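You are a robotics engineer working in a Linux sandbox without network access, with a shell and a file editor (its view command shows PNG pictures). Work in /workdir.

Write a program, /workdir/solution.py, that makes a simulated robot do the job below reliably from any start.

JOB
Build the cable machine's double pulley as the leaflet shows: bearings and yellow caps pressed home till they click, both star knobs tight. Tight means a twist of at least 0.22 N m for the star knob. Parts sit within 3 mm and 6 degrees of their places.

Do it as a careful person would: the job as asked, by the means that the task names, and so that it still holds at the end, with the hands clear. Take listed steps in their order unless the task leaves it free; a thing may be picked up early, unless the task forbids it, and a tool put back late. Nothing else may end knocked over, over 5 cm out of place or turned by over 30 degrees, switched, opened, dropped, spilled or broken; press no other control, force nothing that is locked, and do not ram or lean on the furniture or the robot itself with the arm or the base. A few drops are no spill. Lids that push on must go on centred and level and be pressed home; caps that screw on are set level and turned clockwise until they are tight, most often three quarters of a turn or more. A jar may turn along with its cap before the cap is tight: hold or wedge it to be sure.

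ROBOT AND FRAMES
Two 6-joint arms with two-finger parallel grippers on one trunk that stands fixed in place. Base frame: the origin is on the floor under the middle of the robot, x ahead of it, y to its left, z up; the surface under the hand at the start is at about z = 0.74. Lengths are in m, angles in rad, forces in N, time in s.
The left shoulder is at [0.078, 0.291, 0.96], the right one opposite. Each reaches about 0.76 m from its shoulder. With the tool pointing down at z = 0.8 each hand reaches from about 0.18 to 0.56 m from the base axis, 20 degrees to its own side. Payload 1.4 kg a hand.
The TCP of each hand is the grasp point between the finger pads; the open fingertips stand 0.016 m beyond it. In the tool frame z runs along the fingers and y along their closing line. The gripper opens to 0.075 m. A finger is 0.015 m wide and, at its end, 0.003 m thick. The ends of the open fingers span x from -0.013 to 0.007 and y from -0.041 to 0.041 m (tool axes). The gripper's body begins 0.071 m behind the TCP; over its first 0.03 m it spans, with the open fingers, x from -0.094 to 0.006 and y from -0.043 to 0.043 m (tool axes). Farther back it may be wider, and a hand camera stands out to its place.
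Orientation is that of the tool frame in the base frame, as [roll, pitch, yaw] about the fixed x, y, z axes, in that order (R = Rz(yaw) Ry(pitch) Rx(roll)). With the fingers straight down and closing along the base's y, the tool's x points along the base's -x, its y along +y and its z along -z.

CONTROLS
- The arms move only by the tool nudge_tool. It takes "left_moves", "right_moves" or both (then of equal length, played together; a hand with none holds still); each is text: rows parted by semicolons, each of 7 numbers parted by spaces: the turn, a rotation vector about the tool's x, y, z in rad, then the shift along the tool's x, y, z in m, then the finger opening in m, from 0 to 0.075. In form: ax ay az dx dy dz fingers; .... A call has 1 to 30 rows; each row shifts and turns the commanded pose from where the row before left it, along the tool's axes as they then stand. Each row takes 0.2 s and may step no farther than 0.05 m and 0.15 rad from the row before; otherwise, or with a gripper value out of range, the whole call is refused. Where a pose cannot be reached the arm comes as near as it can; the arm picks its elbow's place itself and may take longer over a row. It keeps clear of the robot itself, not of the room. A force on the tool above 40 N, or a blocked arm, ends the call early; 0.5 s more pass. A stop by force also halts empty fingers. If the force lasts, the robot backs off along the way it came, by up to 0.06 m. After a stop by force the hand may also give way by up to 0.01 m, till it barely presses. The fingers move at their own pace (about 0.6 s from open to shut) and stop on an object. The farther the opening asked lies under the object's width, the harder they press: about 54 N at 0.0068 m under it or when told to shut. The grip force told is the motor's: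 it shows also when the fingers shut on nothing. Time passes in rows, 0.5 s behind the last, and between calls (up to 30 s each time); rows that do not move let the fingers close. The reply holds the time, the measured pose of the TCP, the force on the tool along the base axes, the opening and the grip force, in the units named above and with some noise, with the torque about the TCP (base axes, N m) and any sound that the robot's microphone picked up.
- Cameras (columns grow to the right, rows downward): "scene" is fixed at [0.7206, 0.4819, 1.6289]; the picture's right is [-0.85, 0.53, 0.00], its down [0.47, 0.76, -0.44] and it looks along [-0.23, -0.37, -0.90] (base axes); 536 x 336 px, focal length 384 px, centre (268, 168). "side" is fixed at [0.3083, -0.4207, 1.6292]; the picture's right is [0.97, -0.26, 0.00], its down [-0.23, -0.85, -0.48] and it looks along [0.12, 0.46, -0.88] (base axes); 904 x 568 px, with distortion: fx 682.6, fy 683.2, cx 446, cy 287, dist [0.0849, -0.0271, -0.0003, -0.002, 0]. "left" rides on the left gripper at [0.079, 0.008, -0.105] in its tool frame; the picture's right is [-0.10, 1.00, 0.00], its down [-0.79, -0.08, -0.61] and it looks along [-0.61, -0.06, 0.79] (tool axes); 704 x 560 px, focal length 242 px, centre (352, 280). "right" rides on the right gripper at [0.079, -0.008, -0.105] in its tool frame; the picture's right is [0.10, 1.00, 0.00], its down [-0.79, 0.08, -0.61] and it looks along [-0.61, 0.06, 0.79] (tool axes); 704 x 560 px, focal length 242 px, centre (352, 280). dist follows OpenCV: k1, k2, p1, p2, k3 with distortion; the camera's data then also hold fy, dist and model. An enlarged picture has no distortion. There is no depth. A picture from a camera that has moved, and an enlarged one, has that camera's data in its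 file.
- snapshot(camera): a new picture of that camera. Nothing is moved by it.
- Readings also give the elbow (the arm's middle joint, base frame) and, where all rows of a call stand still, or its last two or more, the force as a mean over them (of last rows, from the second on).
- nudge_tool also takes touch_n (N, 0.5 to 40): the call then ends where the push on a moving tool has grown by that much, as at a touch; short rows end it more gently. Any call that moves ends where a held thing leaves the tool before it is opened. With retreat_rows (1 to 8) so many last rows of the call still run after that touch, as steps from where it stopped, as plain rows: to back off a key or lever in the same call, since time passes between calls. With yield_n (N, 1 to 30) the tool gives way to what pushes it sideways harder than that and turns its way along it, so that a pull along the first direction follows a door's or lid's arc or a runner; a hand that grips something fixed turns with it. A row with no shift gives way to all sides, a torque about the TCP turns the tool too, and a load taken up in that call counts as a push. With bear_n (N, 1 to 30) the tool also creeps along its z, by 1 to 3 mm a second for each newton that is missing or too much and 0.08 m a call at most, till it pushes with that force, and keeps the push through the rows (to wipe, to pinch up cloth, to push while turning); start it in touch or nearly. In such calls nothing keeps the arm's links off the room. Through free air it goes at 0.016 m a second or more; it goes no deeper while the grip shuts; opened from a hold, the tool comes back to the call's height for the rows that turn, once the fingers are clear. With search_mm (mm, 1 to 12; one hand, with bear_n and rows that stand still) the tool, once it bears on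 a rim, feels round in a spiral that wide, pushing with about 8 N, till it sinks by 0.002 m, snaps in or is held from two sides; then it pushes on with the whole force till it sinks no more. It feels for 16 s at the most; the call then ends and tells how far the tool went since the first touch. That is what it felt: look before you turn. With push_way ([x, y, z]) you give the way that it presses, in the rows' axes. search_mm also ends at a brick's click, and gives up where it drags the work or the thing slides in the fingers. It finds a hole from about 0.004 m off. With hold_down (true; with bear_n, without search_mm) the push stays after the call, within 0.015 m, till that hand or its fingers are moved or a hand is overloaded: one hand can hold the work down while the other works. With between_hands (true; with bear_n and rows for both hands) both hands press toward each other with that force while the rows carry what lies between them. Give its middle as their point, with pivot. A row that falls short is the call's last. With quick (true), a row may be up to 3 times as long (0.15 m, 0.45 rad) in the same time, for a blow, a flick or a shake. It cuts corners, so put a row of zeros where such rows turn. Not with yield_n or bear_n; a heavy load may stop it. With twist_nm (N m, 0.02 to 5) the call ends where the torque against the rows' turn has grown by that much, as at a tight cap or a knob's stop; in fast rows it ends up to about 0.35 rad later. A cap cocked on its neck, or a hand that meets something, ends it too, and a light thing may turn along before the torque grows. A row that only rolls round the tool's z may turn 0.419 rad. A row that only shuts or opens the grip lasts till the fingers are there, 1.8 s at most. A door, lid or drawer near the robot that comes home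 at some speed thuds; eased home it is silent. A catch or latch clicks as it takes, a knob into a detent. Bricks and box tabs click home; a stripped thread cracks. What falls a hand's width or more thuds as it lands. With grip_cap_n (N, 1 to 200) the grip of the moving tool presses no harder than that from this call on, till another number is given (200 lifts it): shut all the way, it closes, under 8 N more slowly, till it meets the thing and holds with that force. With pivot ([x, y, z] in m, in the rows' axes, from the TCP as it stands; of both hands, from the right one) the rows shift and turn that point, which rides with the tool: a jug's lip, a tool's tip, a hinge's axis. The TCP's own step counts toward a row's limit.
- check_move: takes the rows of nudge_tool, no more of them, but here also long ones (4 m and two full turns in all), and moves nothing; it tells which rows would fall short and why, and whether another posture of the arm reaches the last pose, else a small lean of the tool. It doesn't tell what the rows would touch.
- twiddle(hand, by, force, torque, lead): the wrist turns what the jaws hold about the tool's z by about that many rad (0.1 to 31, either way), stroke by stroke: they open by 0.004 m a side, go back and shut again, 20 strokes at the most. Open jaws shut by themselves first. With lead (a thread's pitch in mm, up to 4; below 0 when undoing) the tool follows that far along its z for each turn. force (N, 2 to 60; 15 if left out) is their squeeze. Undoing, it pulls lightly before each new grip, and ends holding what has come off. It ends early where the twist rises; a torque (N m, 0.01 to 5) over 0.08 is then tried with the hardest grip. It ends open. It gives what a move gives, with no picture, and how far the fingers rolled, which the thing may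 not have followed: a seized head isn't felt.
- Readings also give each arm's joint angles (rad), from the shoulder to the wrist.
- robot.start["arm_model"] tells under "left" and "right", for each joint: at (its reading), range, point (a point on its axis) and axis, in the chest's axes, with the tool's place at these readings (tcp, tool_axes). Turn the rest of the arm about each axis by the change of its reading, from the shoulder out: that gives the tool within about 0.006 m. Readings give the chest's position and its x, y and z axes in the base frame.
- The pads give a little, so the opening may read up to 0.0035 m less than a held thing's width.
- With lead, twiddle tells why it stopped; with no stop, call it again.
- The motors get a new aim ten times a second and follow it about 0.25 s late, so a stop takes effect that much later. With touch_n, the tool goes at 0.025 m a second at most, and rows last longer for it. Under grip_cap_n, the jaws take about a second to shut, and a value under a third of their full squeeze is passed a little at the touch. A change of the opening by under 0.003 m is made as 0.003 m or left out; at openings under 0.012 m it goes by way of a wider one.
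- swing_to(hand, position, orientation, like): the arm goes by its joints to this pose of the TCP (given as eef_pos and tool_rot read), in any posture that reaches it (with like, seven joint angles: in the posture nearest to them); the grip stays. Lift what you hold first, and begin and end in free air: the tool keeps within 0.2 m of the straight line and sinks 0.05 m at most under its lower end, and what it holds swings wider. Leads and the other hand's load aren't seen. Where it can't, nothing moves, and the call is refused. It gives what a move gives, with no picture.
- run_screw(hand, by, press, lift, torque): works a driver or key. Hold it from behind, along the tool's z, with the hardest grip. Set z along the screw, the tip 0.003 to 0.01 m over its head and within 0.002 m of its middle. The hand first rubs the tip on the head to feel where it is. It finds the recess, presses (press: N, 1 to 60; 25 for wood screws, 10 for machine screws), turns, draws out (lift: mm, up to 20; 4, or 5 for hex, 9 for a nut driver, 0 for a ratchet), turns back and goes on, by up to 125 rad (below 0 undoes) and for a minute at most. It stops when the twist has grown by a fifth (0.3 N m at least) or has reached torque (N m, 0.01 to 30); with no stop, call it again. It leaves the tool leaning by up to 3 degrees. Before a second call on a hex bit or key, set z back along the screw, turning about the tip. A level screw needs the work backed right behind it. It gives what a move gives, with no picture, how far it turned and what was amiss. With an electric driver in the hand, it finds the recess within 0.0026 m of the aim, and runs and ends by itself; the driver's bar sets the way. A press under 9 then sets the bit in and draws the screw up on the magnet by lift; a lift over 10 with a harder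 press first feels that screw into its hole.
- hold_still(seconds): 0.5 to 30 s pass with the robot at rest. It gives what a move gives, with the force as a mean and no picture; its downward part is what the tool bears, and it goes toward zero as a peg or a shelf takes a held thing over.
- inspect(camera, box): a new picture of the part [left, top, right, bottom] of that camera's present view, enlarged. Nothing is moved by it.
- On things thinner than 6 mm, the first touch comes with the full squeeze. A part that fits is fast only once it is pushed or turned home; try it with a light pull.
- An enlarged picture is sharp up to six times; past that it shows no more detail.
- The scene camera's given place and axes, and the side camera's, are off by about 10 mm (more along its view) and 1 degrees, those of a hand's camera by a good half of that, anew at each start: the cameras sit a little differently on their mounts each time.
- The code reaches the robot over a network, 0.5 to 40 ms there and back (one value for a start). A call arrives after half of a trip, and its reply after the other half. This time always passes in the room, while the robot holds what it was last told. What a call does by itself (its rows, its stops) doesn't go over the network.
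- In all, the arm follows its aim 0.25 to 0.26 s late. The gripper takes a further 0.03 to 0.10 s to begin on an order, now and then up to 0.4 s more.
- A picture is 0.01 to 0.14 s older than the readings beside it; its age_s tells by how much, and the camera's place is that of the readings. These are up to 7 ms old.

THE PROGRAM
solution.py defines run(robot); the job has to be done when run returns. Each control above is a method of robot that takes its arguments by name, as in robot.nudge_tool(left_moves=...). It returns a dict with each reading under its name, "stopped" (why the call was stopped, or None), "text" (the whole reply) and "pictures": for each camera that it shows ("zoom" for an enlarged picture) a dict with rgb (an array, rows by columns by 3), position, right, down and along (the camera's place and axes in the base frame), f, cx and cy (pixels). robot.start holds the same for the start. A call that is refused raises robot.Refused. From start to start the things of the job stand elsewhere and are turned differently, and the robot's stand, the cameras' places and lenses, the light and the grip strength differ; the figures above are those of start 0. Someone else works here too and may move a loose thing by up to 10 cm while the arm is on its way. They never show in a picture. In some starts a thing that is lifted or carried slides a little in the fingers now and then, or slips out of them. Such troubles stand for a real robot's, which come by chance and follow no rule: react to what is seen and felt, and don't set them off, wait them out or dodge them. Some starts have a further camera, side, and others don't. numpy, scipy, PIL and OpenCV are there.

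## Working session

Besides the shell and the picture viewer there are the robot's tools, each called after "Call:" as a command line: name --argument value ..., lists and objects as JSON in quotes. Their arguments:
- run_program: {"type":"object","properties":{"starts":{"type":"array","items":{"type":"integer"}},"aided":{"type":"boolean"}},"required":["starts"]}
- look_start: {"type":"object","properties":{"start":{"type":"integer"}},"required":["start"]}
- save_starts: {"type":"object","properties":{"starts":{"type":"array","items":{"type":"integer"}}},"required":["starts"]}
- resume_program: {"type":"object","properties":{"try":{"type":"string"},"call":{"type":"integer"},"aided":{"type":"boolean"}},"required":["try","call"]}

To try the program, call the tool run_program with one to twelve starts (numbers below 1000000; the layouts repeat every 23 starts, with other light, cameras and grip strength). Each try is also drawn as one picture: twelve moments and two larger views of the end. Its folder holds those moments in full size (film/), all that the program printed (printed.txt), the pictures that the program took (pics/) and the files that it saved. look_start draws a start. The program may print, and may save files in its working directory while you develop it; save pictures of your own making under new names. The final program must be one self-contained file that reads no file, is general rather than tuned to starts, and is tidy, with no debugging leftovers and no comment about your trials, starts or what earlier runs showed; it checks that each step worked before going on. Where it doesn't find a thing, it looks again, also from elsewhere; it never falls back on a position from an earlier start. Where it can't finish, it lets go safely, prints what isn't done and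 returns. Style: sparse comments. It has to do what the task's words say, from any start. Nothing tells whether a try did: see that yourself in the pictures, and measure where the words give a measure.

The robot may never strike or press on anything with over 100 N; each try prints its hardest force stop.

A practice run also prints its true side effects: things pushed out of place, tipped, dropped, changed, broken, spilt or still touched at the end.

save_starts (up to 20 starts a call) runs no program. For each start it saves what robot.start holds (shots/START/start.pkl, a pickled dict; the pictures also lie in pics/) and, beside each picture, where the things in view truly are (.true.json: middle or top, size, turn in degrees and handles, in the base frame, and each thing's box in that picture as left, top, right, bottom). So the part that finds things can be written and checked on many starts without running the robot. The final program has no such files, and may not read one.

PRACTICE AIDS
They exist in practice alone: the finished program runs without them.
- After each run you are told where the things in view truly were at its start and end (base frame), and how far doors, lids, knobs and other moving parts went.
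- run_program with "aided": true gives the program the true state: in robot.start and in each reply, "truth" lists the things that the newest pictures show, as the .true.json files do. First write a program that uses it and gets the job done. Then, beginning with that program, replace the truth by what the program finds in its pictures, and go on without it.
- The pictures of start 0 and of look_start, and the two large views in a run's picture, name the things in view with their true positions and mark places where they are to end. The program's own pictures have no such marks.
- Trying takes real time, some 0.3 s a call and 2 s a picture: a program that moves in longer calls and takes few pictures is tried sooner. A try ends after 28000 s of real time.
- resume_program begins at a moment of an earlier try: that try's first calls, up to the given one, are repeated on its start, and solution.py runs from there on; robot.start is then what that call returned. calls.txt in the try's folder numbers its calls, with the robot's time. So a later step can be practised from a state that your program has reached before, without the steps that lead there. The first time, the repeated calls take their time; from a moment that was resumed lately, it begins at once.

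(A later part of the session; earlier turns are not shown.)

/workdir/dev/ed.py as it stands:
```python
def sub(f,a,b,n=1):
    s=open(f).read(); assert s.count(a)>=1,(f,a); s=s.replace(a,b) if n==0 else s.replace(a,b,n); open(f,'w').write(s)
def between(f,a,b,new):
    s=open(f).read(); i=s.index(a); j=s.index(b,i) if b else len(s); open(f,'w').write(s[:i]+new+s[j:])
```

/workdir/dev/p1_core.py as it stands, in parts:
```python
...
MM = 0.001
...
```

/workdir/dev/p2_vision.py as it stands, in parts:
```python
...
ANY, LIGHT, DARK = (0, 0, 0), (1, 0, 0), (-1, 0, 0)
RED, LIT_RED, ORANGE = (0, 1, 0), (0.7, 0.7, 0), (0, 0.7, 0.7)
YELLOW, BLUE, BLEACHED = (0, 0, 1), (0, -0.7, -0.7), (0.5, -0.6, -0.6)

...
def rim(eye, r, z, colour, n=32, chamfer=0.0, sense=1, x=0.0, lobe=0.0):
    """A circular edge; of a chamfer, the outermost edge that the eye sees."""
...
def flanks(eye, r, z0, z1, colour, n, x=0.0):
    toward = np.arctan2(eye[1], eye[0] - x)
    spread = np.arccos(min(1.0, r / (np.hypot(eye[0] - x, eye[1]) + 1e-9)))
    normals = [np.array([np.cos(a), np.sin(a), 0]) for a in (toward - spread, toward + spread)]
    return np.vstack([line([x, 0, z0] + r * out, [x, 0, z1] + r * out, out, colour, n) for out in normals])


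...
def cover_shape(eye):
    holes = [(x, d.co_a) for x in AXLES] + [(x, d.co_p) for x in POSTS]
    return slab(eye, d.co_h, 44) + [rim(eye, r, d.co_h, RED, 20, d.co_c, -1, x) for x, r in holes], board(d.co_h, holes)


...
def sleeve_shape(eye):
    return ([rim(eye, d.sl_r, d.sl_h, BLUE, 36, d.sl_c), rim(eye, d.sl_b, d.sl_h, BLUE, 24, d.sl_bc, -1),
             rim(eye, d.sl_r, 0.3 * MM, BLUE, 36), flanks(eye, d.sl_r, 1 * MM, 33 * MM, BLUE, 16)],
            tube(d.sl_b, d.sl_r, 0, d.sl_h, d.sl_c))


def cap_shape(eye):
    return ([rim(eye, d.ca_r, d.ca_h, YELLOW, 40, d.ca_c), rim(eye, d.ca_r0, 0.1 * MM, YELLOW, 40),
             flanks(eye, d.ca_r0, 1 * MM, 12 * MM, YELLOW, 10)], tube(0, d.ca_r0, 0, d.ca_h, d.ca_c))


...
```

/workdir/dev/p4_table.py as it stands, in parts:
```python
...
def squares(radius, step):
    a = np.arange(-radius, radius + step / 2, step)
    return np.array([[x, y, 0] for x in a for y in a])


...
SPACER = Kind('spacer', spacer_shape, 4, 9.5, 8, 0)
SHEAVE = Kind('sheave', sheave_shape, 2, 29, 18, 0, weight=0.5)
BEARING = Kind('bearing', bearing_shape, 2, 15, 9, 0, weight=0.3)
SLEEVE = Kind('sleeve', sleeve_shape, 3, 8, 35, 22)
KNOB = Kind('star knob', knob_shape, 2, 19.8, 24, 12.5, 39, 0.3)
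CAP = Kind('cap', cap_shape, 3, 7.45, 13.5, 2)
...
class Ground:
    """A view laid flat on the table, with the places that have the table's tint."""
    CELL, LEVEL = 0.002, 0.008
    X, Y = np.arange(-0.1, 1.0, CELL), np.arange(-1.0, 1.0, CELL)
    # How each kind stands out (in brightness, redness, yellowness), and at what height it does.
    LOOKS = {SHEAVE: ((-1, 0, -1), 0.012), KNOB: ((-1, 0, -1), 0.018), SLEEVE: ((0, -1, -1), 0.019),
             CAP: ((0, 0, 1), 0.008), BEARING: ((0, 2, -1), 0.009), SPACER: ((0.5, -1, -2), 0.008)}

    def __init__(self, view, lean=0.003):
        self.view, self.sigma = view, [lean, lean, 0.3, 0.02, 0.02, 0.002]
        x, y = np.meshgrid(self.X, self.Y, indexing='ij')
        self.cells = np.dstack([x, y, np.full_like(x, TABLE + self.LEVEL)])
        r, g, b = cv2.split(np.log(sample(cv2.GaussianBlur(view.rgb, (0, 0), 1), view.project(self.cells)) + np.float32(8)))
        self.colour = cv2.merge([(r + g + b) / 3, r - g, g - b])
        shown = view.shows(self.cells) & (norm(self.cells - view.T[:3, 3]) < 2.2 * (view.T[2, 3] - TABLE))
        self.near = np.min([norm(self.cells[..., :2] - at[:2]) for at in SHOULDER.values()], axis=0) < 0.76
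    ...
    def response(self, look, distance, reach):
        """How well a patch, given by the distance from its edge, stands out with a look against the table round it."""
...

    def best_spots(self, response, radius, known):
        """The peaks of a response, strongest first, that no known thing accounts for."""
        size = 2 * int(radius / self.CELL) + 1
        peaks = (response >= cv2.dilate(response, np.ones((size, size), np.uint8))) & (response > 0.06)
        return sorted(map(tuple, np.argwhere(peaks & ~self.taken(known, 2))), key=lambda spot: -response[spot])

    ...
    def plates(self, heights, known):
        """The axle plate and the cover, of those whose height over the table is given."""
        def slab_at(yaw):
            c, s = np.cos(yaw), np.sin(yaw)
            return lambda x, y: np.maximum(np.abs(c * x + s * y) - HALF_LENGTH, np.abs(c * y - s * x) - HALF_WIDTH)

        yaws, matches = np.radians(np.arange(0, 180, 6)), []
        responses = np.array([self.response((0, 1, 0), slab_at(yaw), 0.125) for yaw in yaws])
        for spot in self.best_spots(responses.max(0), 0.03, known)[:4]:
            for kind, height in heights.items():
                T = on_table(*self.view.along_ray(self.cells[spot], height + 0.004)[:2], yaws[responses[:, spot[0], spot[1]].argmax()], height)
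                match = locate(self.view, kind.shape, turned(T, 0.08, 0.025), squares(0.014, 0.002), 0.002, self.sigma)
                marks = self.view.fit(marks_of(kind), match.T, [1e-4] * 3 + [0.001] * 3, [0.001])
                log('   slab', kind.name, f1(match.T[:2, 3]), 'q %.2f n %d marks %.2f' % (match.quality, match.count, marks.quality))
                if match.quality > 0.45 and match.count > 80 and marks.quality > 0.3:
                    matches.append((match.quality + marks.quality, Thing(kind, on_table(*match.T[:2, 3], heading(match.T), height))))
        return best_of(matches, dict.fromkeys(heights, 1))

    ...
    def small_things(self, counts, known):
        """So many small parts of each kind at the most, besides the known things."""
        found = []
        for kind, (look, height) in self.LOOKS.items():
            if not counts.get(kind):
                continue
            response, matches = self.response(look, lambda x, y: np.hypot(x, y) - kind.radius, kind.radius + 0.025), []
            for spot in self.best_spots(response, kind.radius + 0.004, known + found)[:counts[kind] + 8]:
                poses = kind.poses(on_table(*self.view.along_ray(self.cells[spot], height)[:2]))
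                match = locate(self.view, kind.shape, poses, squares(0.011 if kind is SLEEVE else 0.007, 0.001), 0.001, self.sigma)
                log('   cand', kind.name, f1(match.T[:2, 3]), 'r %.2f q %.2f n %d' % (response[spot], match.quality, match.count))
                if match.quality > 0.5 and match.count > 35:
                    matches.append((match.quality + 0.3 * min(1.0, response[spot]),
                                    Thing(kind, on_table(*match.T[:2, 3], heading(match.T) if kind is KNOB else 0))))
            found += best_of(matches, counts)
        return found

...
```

View /workdir/pics/m.png

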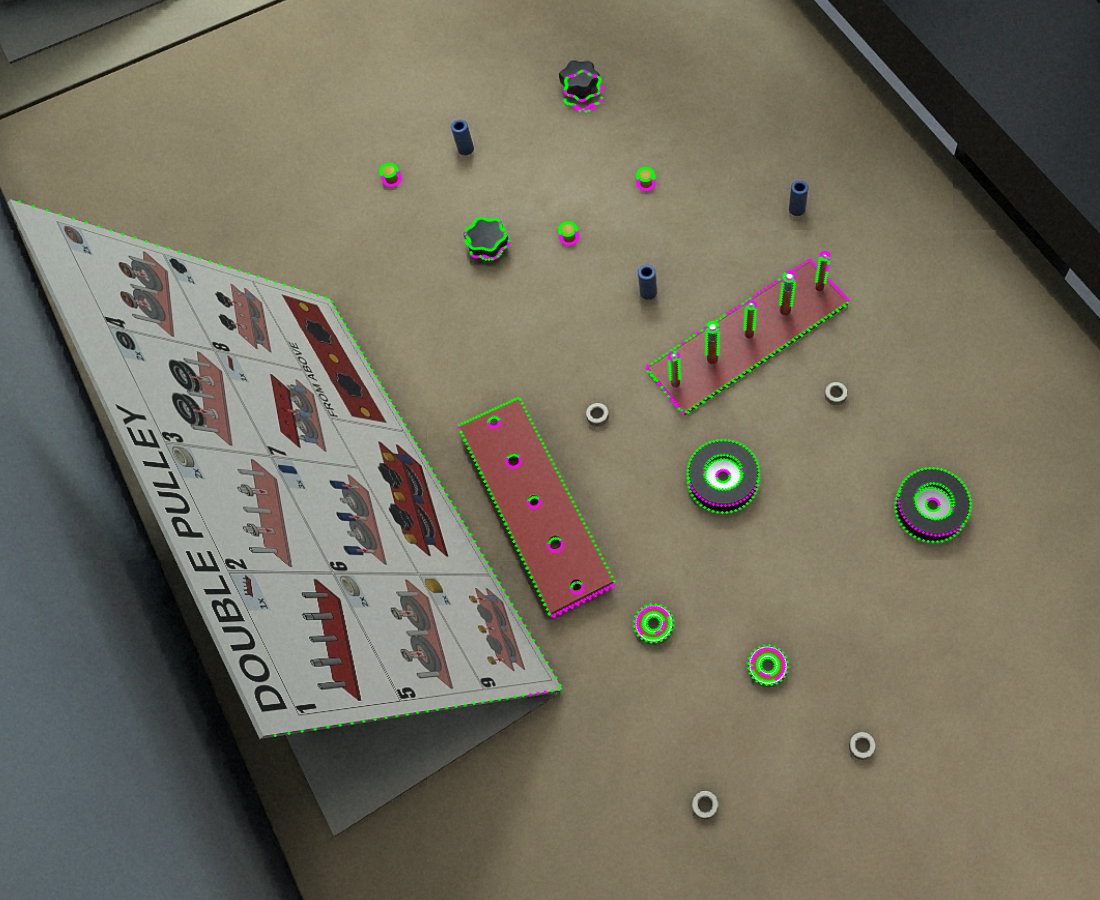

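View /workdir/pics/m2.png

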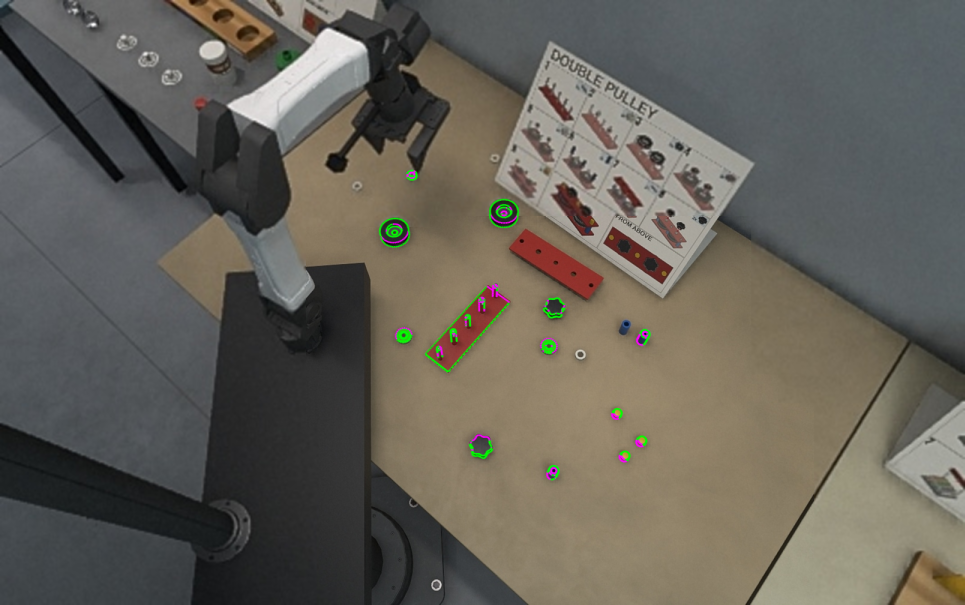

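```bash
cd /workdir/dev; cat cal5.py; python3 - <<'EOF'
from ed import *
f='p2_vision.py'
sub(f,"YELLOW, BLUE, BLEACHED = (0, 0, 1), (0, -0.7, -0.7), (0.5, -0.6, -0.6)","YELLOW, BLUE, BLEACHED = (0, 0, 1), (-0.6, -0.5, -0.6), (0.5, -0.6, -0.6)")
sub(f,"rim(eye, d.sl_r, d.sl_h, BLUE, 36, d.sl_c), rim(eye, d.sl_b, d.sl_h, BLUE, 24, d.sl_bc, -1)","rim(eye, d.sl_r, d.sl_h, ANY, 36, d.sl_c), rim(eye, d.sl_b, d.sl_h, LIGHT, 24, d.sl_bc, -1)")
sub(f,"rim(eye, r, d.co_h, RED, 20, d.co_c, -1, x)","rim(eye, r, d.co_h, LIT_RED, 20, d.co_c, -1, x)")
sub(f,"""rim(eye, d.ca_r0, 0.1 * MM, YELLOW, 40),
             flanks(eye, d.ca_r0, 1 * MM, 12 * MM, YELLOW, 10)""","""rim(eye, d.ca_r0, 0.1 * MM, ANY, 40),
             flanks(eye, d.ca_r0, 1 * MM, 12 * MM, ANY, 10)""")
f='p4_table.py'
sub(f,"""    # How each kind stands out (in brightness, redness, yellowness), and at what height it does.
    LOOKS = {SHEAVE: ((-1, 0, -1), 0.012), KNOB: ((-1, 0, -1), 0.018), SLEEVE: ((0, -1, -1), 0.019),
             CAP: ((0, 0, 1), 0.008), BEARING: ((0, 2, -1), 0.009), SPACER: ((0.5, -1, -2), 0.008)}
""","""    # How each kind stands out (in brightness, redness, yellowness), by how much at least, and at what height.
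    LOOKS = {SHEAVE: ((-1, 0, -1), 0.1, 0.012), SLEEVE: ((0, -1, -1), 0.4, 0.019), CAP: ((0, 0, 1), 0.2, 0.008),
             KNOB: ((-1, 0, -1), 0.1, 0.018), BEARING: ((0, 2, -1), 0.08, 0.009), SPACER: ((1, -0.5, -1), 0.06, 0.008)}
""")
sub(f,"def best_spots(self, response, radius, known):","def best_spots(self, response, least, radius, known):")
sub(f,"(response > 0.06)","(response > least)")
sub(f,"responses.max(0), 0.03, known)","responses.max(0), 0.1, 0.03, known)")
sub(f,"for kind, (look, height) in","for kind, (look, least, height) in")
sub(f,"""            response, matches = self.response(look, lambda x, y: np.hypot(x, y) - kind.radius, kind.radius + 0.025), []
            for spot in self.best_spots(response, kind.radius + 0.004, known + found)[:counts[kind] + 8]:""","""            response, matches = self.response(look, lambda x, y: np.hypot(x, y) - kind.radius, kind.radius + 0.025), []
            for spot in self.best_spots(response, least, kind.radius + 0.004, known + found)[:counts[kind] + 10]:""")
sub(f,"squares(0.011 if kind is SLEEVE else 0.007, 0.001)","squares(0.006 + 0.3 * kind.height, 0.001)")
EOF
python3 t3.py 1 012 014 > /tmp/o.txt; grep "^01" /tmp/o.txt;  python3 - <<'EOF'
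import re,collections
d=collections.defaultdict(list)
for l in open('/tmp/o.txt'):
    m=re.match(r'\s+cand (.*) \[.*r (\S+) q (\S+)',l)
    if m: d[m[1]].append((float(m[3]),float(m[2])))
for k,v in d.items(): print(k,' '.join('%d/%d'%(100*q,100*r) for q,r in sorted(v,reverse=True) if q>.38))
EOF
grep "slab" /tmp/o.txt | awk '$(NF-4)>0.4' | tr -s ' ' | cut -c6-60 | paste - - -
```

```text
from lib import *
import lib
data=pickle.load(open('cal4.pkl','rb'))
def caldims(kind,shape,items,fixed,iters=8,sig=[.008,.008,.5,.02,.02,.02]):
    pre=kind[:2]+'_';names=[k for k in D if k.startswith(pre) and k not in fixed];n=len(names);D0=dict(D)
    for it in range(iters):
        A=np.eye(n)/1.0**2;b=np.array([(D[k]-D0[k])/1.0**2 for k in names]);Q=[]
        for I in items:
            v,T,T0=I;reach=[.0012,.001,.0008,.0006,.0005,.0004,.0004,.0004][it]
            m=v.fit(shape,T,sig,[reach,reach],T0);T=I[1]=m.T;Q.append(m.quality)
            P,u,nn,c=v.edges(shape,T);rp=max(3,reach*v.scale(T[:3,3]));at,s=v.peaks(u,nn,c,rp)
            k=np.argmax(np.minimum(s,1.6)*np.exp(-.5*(at/(.5*rp))**2),1);e=at[np.arange(len(P)),k];w=np.minimum(s[np.arange(len(P)),k],1)/(1+(e/(.35*rp))**2)**2/2**2
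            eye=inv(T)[:3]@v.T[:,3];E0=np.vstack(shape(eye)[0])[:,:3];idx=[np.flatnonzero((E0==p).all(1))[0] for p in P]
            res=lambda T:np.sum((v.project(apply(T,np.vstack(shape(eye)[0])[idx,:3]))-u)*nn,1)
            J=[]
            for kk in names:
                D[kk]+=1e-3;J.append(res(T)/1e-3);D[kk]-=1e-3
            for j in range(6): J.append(res(changed(T,np.eye(6)[j]*1e-6))/1e-6)
            J=np.clip(np.array(J).T,-1e5,1e5);J[:,:n]=np.where(np.abs(J[:,:n])>50,0,J[:,:n]);H=J.T@(J*w[:,None]);g=-J.T@(w*e);L=np.diag(np.array(sig)**-2.);H[n:,n:]+=L;g[n:]+=L@change(T,T0)
            S=H[:n,n:]@np.linalg.inv(H[n:,n:]);A=A+H[:n,:n]-S@H[n:,:n];b=b+g[:n]-S@g[n:]
        for k,dx in zip(names,-np.linalg.solve(A,b)): D[k]+=dx
    print(kind,np.round(Q,2),{k:round(float(D[k]),2) for k in names},'\n  z',np.round([(I[1][2,3]-TABLE)*1e3 for I in items],1),'\n  tilt',[np.round(change(I[1],I[2])[:2]*1e3).tolist() for I in items])
def grid(r,s):
    a=np.arange(-r,r+s/2,s);return np.array([[x,y,0] for x in a for y in a])
if __name__=='__main__':
  ims=[]
  for kind,fixed in (('spacer',['sp_r','sp_h']),('bearing',['be_r','be_h']),('sheave',['sh_r','sh_h']),('sleeve',['sl_r','sl_h']),('cap',['ca_r','ca_h']),('knob',['kn_h','kn_t'])):
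    shape=getattr(lib,kind+'_shape');items=[]
    for k,l,C,Tt in data:
        if k!=kind: continue
        v=View(l['pic'],C);v.hand=(Tt,l['w'])
        G=grid(.03,.001);best=(0,)
        for yaw in (np.arange(0,1.04,.13) if kind=='knob' else [0]):
            T=on_table(*l['p'][:2],yaw);s=v.search(shape,T,G,.001)
            if s.max()>best[0]: best=(s.max(),shifted(T,G[s.argmax()]))
        T0=best[1];m=v.fit(shape,T0,[.008,.008,.5,.02,.02,.02],[.003,.002,.001]);items.append([v,m.T,T0]);print(l['name'],'%.2f'%best[0],end=' ')
    print();caldims(kind,shape,items,fixed)
    ims+=[cv2.resize(draw(v,shape,T,crop=True),(380,380)) for v,T,_ in items[:3]]
  ims+=[ims[0]*0]*(20-len(ims));cv2.imwrite('../pics/m.png',np.vstack([np.hstack(ims[i:i+5]) for i in range(0,20,5)]))
012_start0 t 7.9 leaflet 1 spac  MISSING|shea 1 1|bear 2 2|slee 2 2 5|star 7 5|cap 191 7 247|cove 1|axle 0
012_start2 t 7.2 leaflet 1 spac 2 2 5 5|shea 6 9|bear 3 6|slee 7 5 6|star 3 8|cap 178 7 210|cove 3|axle 0
012_start5 t 7.5 leaflet 0 spac  MISSING|shea 27 32|bear 24 30|slee 27 24 34|star 31 25|cap 31 85 85|cove 191|axle  MISSING
012_start7 t 7.9 leaflet 1 spac 2 2 1 1|shea 3 3|bear 3 4|slee 4 1 3|star 1 2|cap 3 205 265|cove 3|axle 0
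014_start0 t 8.2 leaflet 1 spac  MISSING|shea 1 0|bear 2 2|slee 2 2 5|star 7 5|cap 7 191 247|cove 2|axle 0
014_start2 t 7.8 leaflet 1 spac 2 2 5 5|shea 5 8|bear 2 6|slee 5 7 6|star 3 8|cap 178 210 7|cove 3|axle 0
014_start7 t 8.1 leaflet 1 spac 2 1 2 1|shea 4 3|bear 3 4|slee 4 3 1|star 1 2|cap 3 265 205|cove 3|axle 0
014_start8 t 8.9 leaflet 1 spac 2 3 3 1|shea 4 2|bear 2 7|slee 5 4 2|star 6 5|cap 180 101 5|cove 3|axle 0
sheave 85/87 85/59 84/87 84/59 82/89 82/89 80/57 79/92 79/91 78/57 77/82 77/81 77/42 77/42 75/82 68/82 39/13
sleeve 100/115 100/87 100/78 99/117 99/81 99/68 99/65 98/114 98/103 97/83 96/92 96/91 96/83 96/79 94/118 92/77 91/105 87/112 83/112 78/84 70/84 64/85 64/53 56/87 56/54 53/78 52/105
cap 100/48 98/60 98/49 95/62 94/59 93/60 93/57 92/63 87/67 86/69 76/69 75/60 75/54 75/54 72/57 72/53 70/56 66/68 66/61 63/74 56/68 54/62 52/62 51/73 47/24 43/23
star knob 93/70 90/67 89/70 88/66 83/77 82/57 81/88 79/75 77/95 77/95 77/76 74/81 74/75 73/83 71/65 68/59 56/47 53/48 49/37 49/11 48/44 48/43 48/35 48/31 48/12 47/126 46/18 45/64 45/26 44/28 44/22 43/43 43/26 42/27 40/39 40/18 39/63 39/49 39/28
bearing 100/34 100/33 98/33 97/36 91/40 89/40 89/36 89/35 83/43 79/47 75/46 70/26 69/26 68/25 65/49 64/24
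spacer 97/24 97/23 96/33 96/28 95/28 95/28 95/26 94/22 93/28 93/26 93/22 92/28 92/27 92/27 91/28 91/28 90/27 89/28 87/26 86/27 47/61 42/30 42/16 40/30 40/28 39/65
 cover plate [659.1 121.0] q 0.70 n 185 marks 0.52	 axle plate [422.3 76.3] q 0.79 n 363 marks 0.86	 cover plate [424.7 82.6] q 0.43 n 113 marks 0.28
 cover plate [651.5 83.3] q 0.65 n 172 marks 0.52	 axle plate [492.9 67.4] q 0.60 n 274 marks 0.71	 cover plate [490.0 64.4] q 0.49 n 130 marks 0.51
 cover plate [546.3 465.0] q 0.48 n 128 marks 0.62	 axle plate [363.1 346.5] q 0.69 n 319 marks 0.57	 cover plate [363.4 341.2] q 0.75 n 200 marks 0.67
 cover plate [678.6 163.5] q 0.94 n 249 marks 0.75	 axle plate [554.3 72.7] q 0.83 n 364 marks 0.78	 cover plate [554.2 70.1] q 0.81 n 196 marks 0.74
 cover plate [659.1 122.1] q 0.72 n 190 marks 0.55	 axle plate [422.1 76.2] q 0.76 n 350 marks 0.82	 cover plate [424.7 82.6] q 0.45 n 118 marks 0.31
 cover plate [651.5 83.3] q 0.63 n 167 marks 0.49	 axle plate [493.0 67.3] q 0.58 n 265 marks 0.70	 cover plate [490.0 64.5] q 0.45 n 118 marks 0.45
 cover plate [678.6 163.5] q 0.88 n 234 marks 0.59	 axle plate [554.2 72.7] q 0.84 n 369 marks 0.76	 cover plate [554.1 70.1] q 0.81 n 197 marks 0.77
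 cover plate [637.8 -16.2] q 0.63 n 167 marks 0.46	 axle plate [430.9 39.5] q 0.84 n 380 marks 0.86	 cover plate [436.4 27.3] q 0.48 n 126 marks 0.45
```

```bash
cd /workdir/dev; ls -la; wc -l p*.py; cat mk.sh; cat p1_core.py
```

```text
total 31760
drwxr-xr-x 2 agent agent     4096 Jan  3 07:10 .
drwxr-xr-x 9 agent agent     4096 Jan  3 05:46 ..
-rw-r--r-- 1 agent agent      556 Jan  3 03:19 an1.py
-rw-r--r-- 1 agent agent      822 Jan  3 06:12 an10.py
-rw-r--r-- 1 agent agent      319 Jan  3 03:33 an2.py
-rw-r--r-- 1 agent agent      927 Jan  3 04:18 an3.py
-rw-r--r-- 1 agent agent      626 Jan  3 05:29 an4.py
-rw-r--r-- 1 agent agent      197 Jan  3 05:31 an5.py
-rw-r--r-- 1 agent agent      710 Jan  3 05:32 an6.py
-rw-r--r-- 1 agent agent     1122 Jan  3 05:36 an7.py
-rw-r--r-- 1 agent agent     1115 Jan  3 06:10 an8.py
-rw-r--r-- 1 agent agent     1187 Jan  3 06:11 an9.py
-rw-r--r-- 1 agent agent     4906 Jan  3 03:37 base0.py
-rw-r--r-- 1 agent agent   240154 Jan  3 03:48 cal1.pkl
-rw-r--r-- 1 agent agent     3135 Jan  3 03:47 cal1.py
-rw-r--r-- 1 agent agent      654 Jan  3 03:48 cal2.py
-rw-r--r-- 1 agent agent     1641 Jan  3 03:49 cal3.py
-rw-r--r-- 1 agent agent 32022358 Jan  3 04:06 cal4.pkl
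-rw-r--r-- 1 agent agent     1734 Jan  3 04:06 cal4.py
-rw-r--r-- 1 agent agent     2842 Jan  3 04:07 cal5.py
-rw-r--r-- 1 agent agent     3895 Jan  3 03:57 calf.py
-rw-r--r-- 1 agent agent     1084 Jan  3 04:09 e1.py
-rw-r--r-- 1 agent agent     3138 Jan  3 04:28 e2.py
-rw-r--r-- 1 agent agent     2068 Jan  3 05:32 e3.py
-rw-r--r-- 1 agent agent     1803 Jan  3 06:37 e4.py
-rw-r--r-- 1 agent agent      776 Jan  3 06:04 e5.py
-rw-r--r-- 1 agent agent      267 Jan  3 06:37 ed.py
-rw-r--r-- 1 agent agent     4359 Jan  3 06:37 hooks.py
-rw-r--r-- 1 agent agent      746 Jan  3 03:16 kin0.py
-rw-r--r-- 1 agent agent     1425 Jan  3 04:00 lay.py
-rw-r--r-- 1 agent agent     1156 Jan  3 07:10 lf.py
-rw-r--r-- 1 agent agent     1273 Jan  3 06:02 lib.py
-rwxr-xr-x 1 agent agent      182 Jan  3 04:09 mk.sh
-rw-r--r-- 1 agent agent      639 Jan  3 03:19 mont.py
-rw-r--r-- 1 agent agent     5350 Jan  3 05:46 p1_core.py
-rw-r--r-- 1 agent agent    16135 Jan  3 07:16 p2_vision.py
-rw-r--r-- 1 agent agent    12834 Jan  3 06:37 p3_arm.py
-rw-r--r-- 1 agent agent    13589 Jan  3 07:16 p4_table.py
-rw-r--r-- 1 agent agent    31905 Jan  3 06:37 p5_job.py
-rw-r--r-- 1 agent agent     1395 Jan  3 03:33 plot.py
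-rw-r--r-- 1 agent agent     1205 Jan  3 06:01 sh.py
-rw-r--r-- 1 agent agent      883 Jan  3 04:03 t1.py
-rw-r--r-- 1 agent agent     1506 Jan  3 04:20 t2.py
-rw-r--r-- 1 agent agent     1487 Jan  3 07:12 t3.py
-rw-r--r-- 1 agent agent     5049 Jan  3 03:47 vis0.py
  177 p1_core.py
  334 p2_vision.py
  254 p3_arm.py
  252 p4_table.py
  582 p5_job.py
   21 plot.py
 1620 total
#!/bin/bash
# mk.sh [experiment files]: builds solution.py
cd /workdir/dev; cat $(ls p[1-9]_*.py) "$@" > ../solution.py; python3 -m py_compile ../solution.py && wc -l ../solution.py
"""Builds the cable machine's double pulley with two soft arms and their hand cameras."""
import cv2
import numpy as np
from scipy.spatial import cKDTree
from scipy.spatial.transform import Rotation

MM = 0.001
TABLE = 0.74
UP = np.array([0.0, 0.0, 1.0])


class Failed(Exception):
    """A step did not work."""


# ---------------------------------------------------------------- geometry

def rx(a):
    c, s = np.cos(a), np.sin(a)
    return np.array([[1, 0, 0], [0, c, -s], [0, s, c]])


def ry(a):
    c, s = np.cos(a), np.sin(a)
    return np.array([[c, 0, s], [0, 1, 0], [-s, 0, c]])


def rz(a):
    c, s = np.cos(a), np.sin(a)
    return np.array([[c, -s, 0], [s, c, 0], [0, 0, 1]])


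def turn(w):
    return Rotation.from_rotvec(w).as_matrix()


def rotvec(R):
    return Rotation.from_matrix(R).as_rotvec()


def pose(R=np.eye(3), p=(0, 0, 0)):
    T = np.eye(4)
    T[:3, :3], T[:3, 3] = R, p
    return T


def inv(T):
    return pose(T[:3, :3].T, -T[:3, :3].T @ T[:3, 3])


def apply(T, points):
    return np.asarray(points) @ T[:3, :3].T + T[:3, 3]


def shifted(T, by):
    return pose(T[:3, :3], T[:3, 3] + by)


def changed(T, d):
    """T turned about its own origin by d[:3] and shifted by d[3:]."""
    return pose(turn(d[:3]) @ T[:3, :3], T[:3, 3] + d[3:])


def change(T, since):
    return np.r_[rotvec(T[:3, :3] @ since[:3, :3].T), T[:3, 3] - since[:3, 3]]


def on_table(x, y, yaw=0.0, height=0.0):
    return pose(rz(yaw), (x, y, TABLE + height))


def heading(T):
    return np.arctan2(T[1, 0], T[0, 0])


def wrap(a, period=2 * np.pi):
    return (a + period / 2) % period - period / 2


def norm(v):
    return np.linalg.norm(v, axis=-1)


# ---------------------------------------------------------------- kinematics

SIGN = {'left': 1, 'right': -1}
SHOULDER = {side: np.array([0.06, 0.3 * s, 0.96]) for side, s in SIGN.items()}
DOWN = np.diag([-1.0, 1.0, -1.0])
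Q_LOW = np.array([-2.2, -1.2, 0.42, -1.47, 0.2, -1.99])
Q_HIGH = np.array([2.2, 1.95, 2.9, 1.47, 2.94, 1.99])


def chain(side, q):
    """The tool's pose, and a point and the direction of each joint axis."""
    s = SIGN[side]
    A = rz(-s * q[0])
    upper = SHOULDER[side] + A @ [0.02, 0, 0]
    elbow = upper + A @ ry(q[1]) @ [0, 0, 0.264]
    fore = elbow + A @ ry(q[1] + q[2] - np.pi / 2) @ [0.245, 0, 0.06]
    B = A @ ry(q[1] + q[2] + q[3] - np.pi)
    wrist = fore + B @ [0, 0, -0.074]
    C = B @ rx(s * (q[4] - np.pi / 2))
    R = C @ rz(s * q[5]) @ DOWN
    points = np.array([SHOULDER[side], upper, elbow, fore, wrist, wrist])
    axes = np.array([-s * UP, A[:, 1], A[:, 1], A[:, 1], s * B[:, 0], s * C[:, 2]])
    return pose(R, wrist + R @ [0.044, 0, 0.1663]), points, axes


def fk(side, q):
    return chain(side, q)[0]


def jacobian(side, q, point=(0, 0, 0)):
    """Turn and shift of a point of the tool for each joint."""
    T, points, axes = chain(side, q)
    return np.c_[axes, np.cross(axes, apply(T, point) - points)].T


def ik(side, T):
    s = SIGN[side]
    W = apply(T, [-0.044, 0, -0.1663]) - SHOULDER[side]
    azimuth = np.arctan2(W[1], W[0])
    M = rz(-azimuth) @ T[:3, :3] @ DOWN
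    pitch = np.arctan2(M[0, 2], M[2, 2])
    r = np.hypot(W[0], W[1]) - 0.02 + 0.074 * np.sin(pitch)
    z = W[2] + 0.074 * np.cos(pitch)
    a, b = 0.264, np.hypot(0.245, 0.06)
    cosine = (r * r + z * z - a * a - b * b) / (2 * a * b)
    if abs(cosine) > 1:
        return None
    bend = np.arccos(cosine)
    upper = np.arctan2(r, z) - np.arctan2(b * np.sin(bend), a + b * cosine)
    elbow = bend + np.arctan2(0.06, 0.245)
    return np.array([-s * azimuth, upper, elbow, pitch - upper - elbow + np.pi,
                     np.pi / 2 - s * np.arcsin(np.clip(M[1, 2], -1, 1)), s * np.arctan2(M[1, 0], M[1, 1])])


def gravity_load(side, q):
    """Rough torque of the arm's own weight on each joint."""
    T, points, axes = chain(side, q)
    masses = ((1.2, (points[1] + points[2]) / 2, 2), (0.9, (points[2] + points[3]) / 2, 3),
              (0.45, points[3], 3), (0.8, apply(T, [-0.04, 0, -0.12]), 6))
    load = np.zeros(6)
    for mass, at, n in masses:
        lever = at - points[:n]
        load[:n] += 9.81 * mass * (axes[:n, 1] * lever[:, 0] - axes[:n, 0] * lever[:, 1])
    return load


def facing(yaw, tilt, roll=0.0):
    """Tool axes: fingers down, their tips swung toward yaw by tilt, closing across it."""
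    return rz(yaw) @ rx(roll) @ ry(-tilt) @ DOWN


def bearing_from(side, p):
    return np.arctan2(p[1] - SHOULDER[side][1], p[0] - SHOULDER[side][0])


def nominal_mount(side):
    s = SIGN[side]
    return pose(rz(0.098 * s) @ ry(-0.6587) @ rz(np.pi / 2), (0.0792, 0.0077 * s, -0.105))


# ---------------------------------------------------------------- the hand's shape

TIP = np.array([0.006, 0.0, 0.016])


def hand_distance(P, opening):
    """Lower bound of the distance from points (tool axes) to fingers and gripper body."""
    x, y, back = P[..., 0], np.abs(P[..., 1]), TIP[2] - P[..., 2]
    out = y - opening / 2
    thick = np.minimum(0.003 + np.maximum(0.16 * back, 0.42 * (back - 0.0135)), 0.024)
    finger = np.maximum.reduce([-back, back - 0.09, x - 0.0065, (-0.0045 - 0.86 * back - x) * 0.76,
                                -out, (out - thick) * 0.92])
    body = np.maximum.reduce([0.087 - back, back - 0.26, x - 0.0065, -0.094 - x, y - 0.046])
    return np.minimum(finger, body)
```

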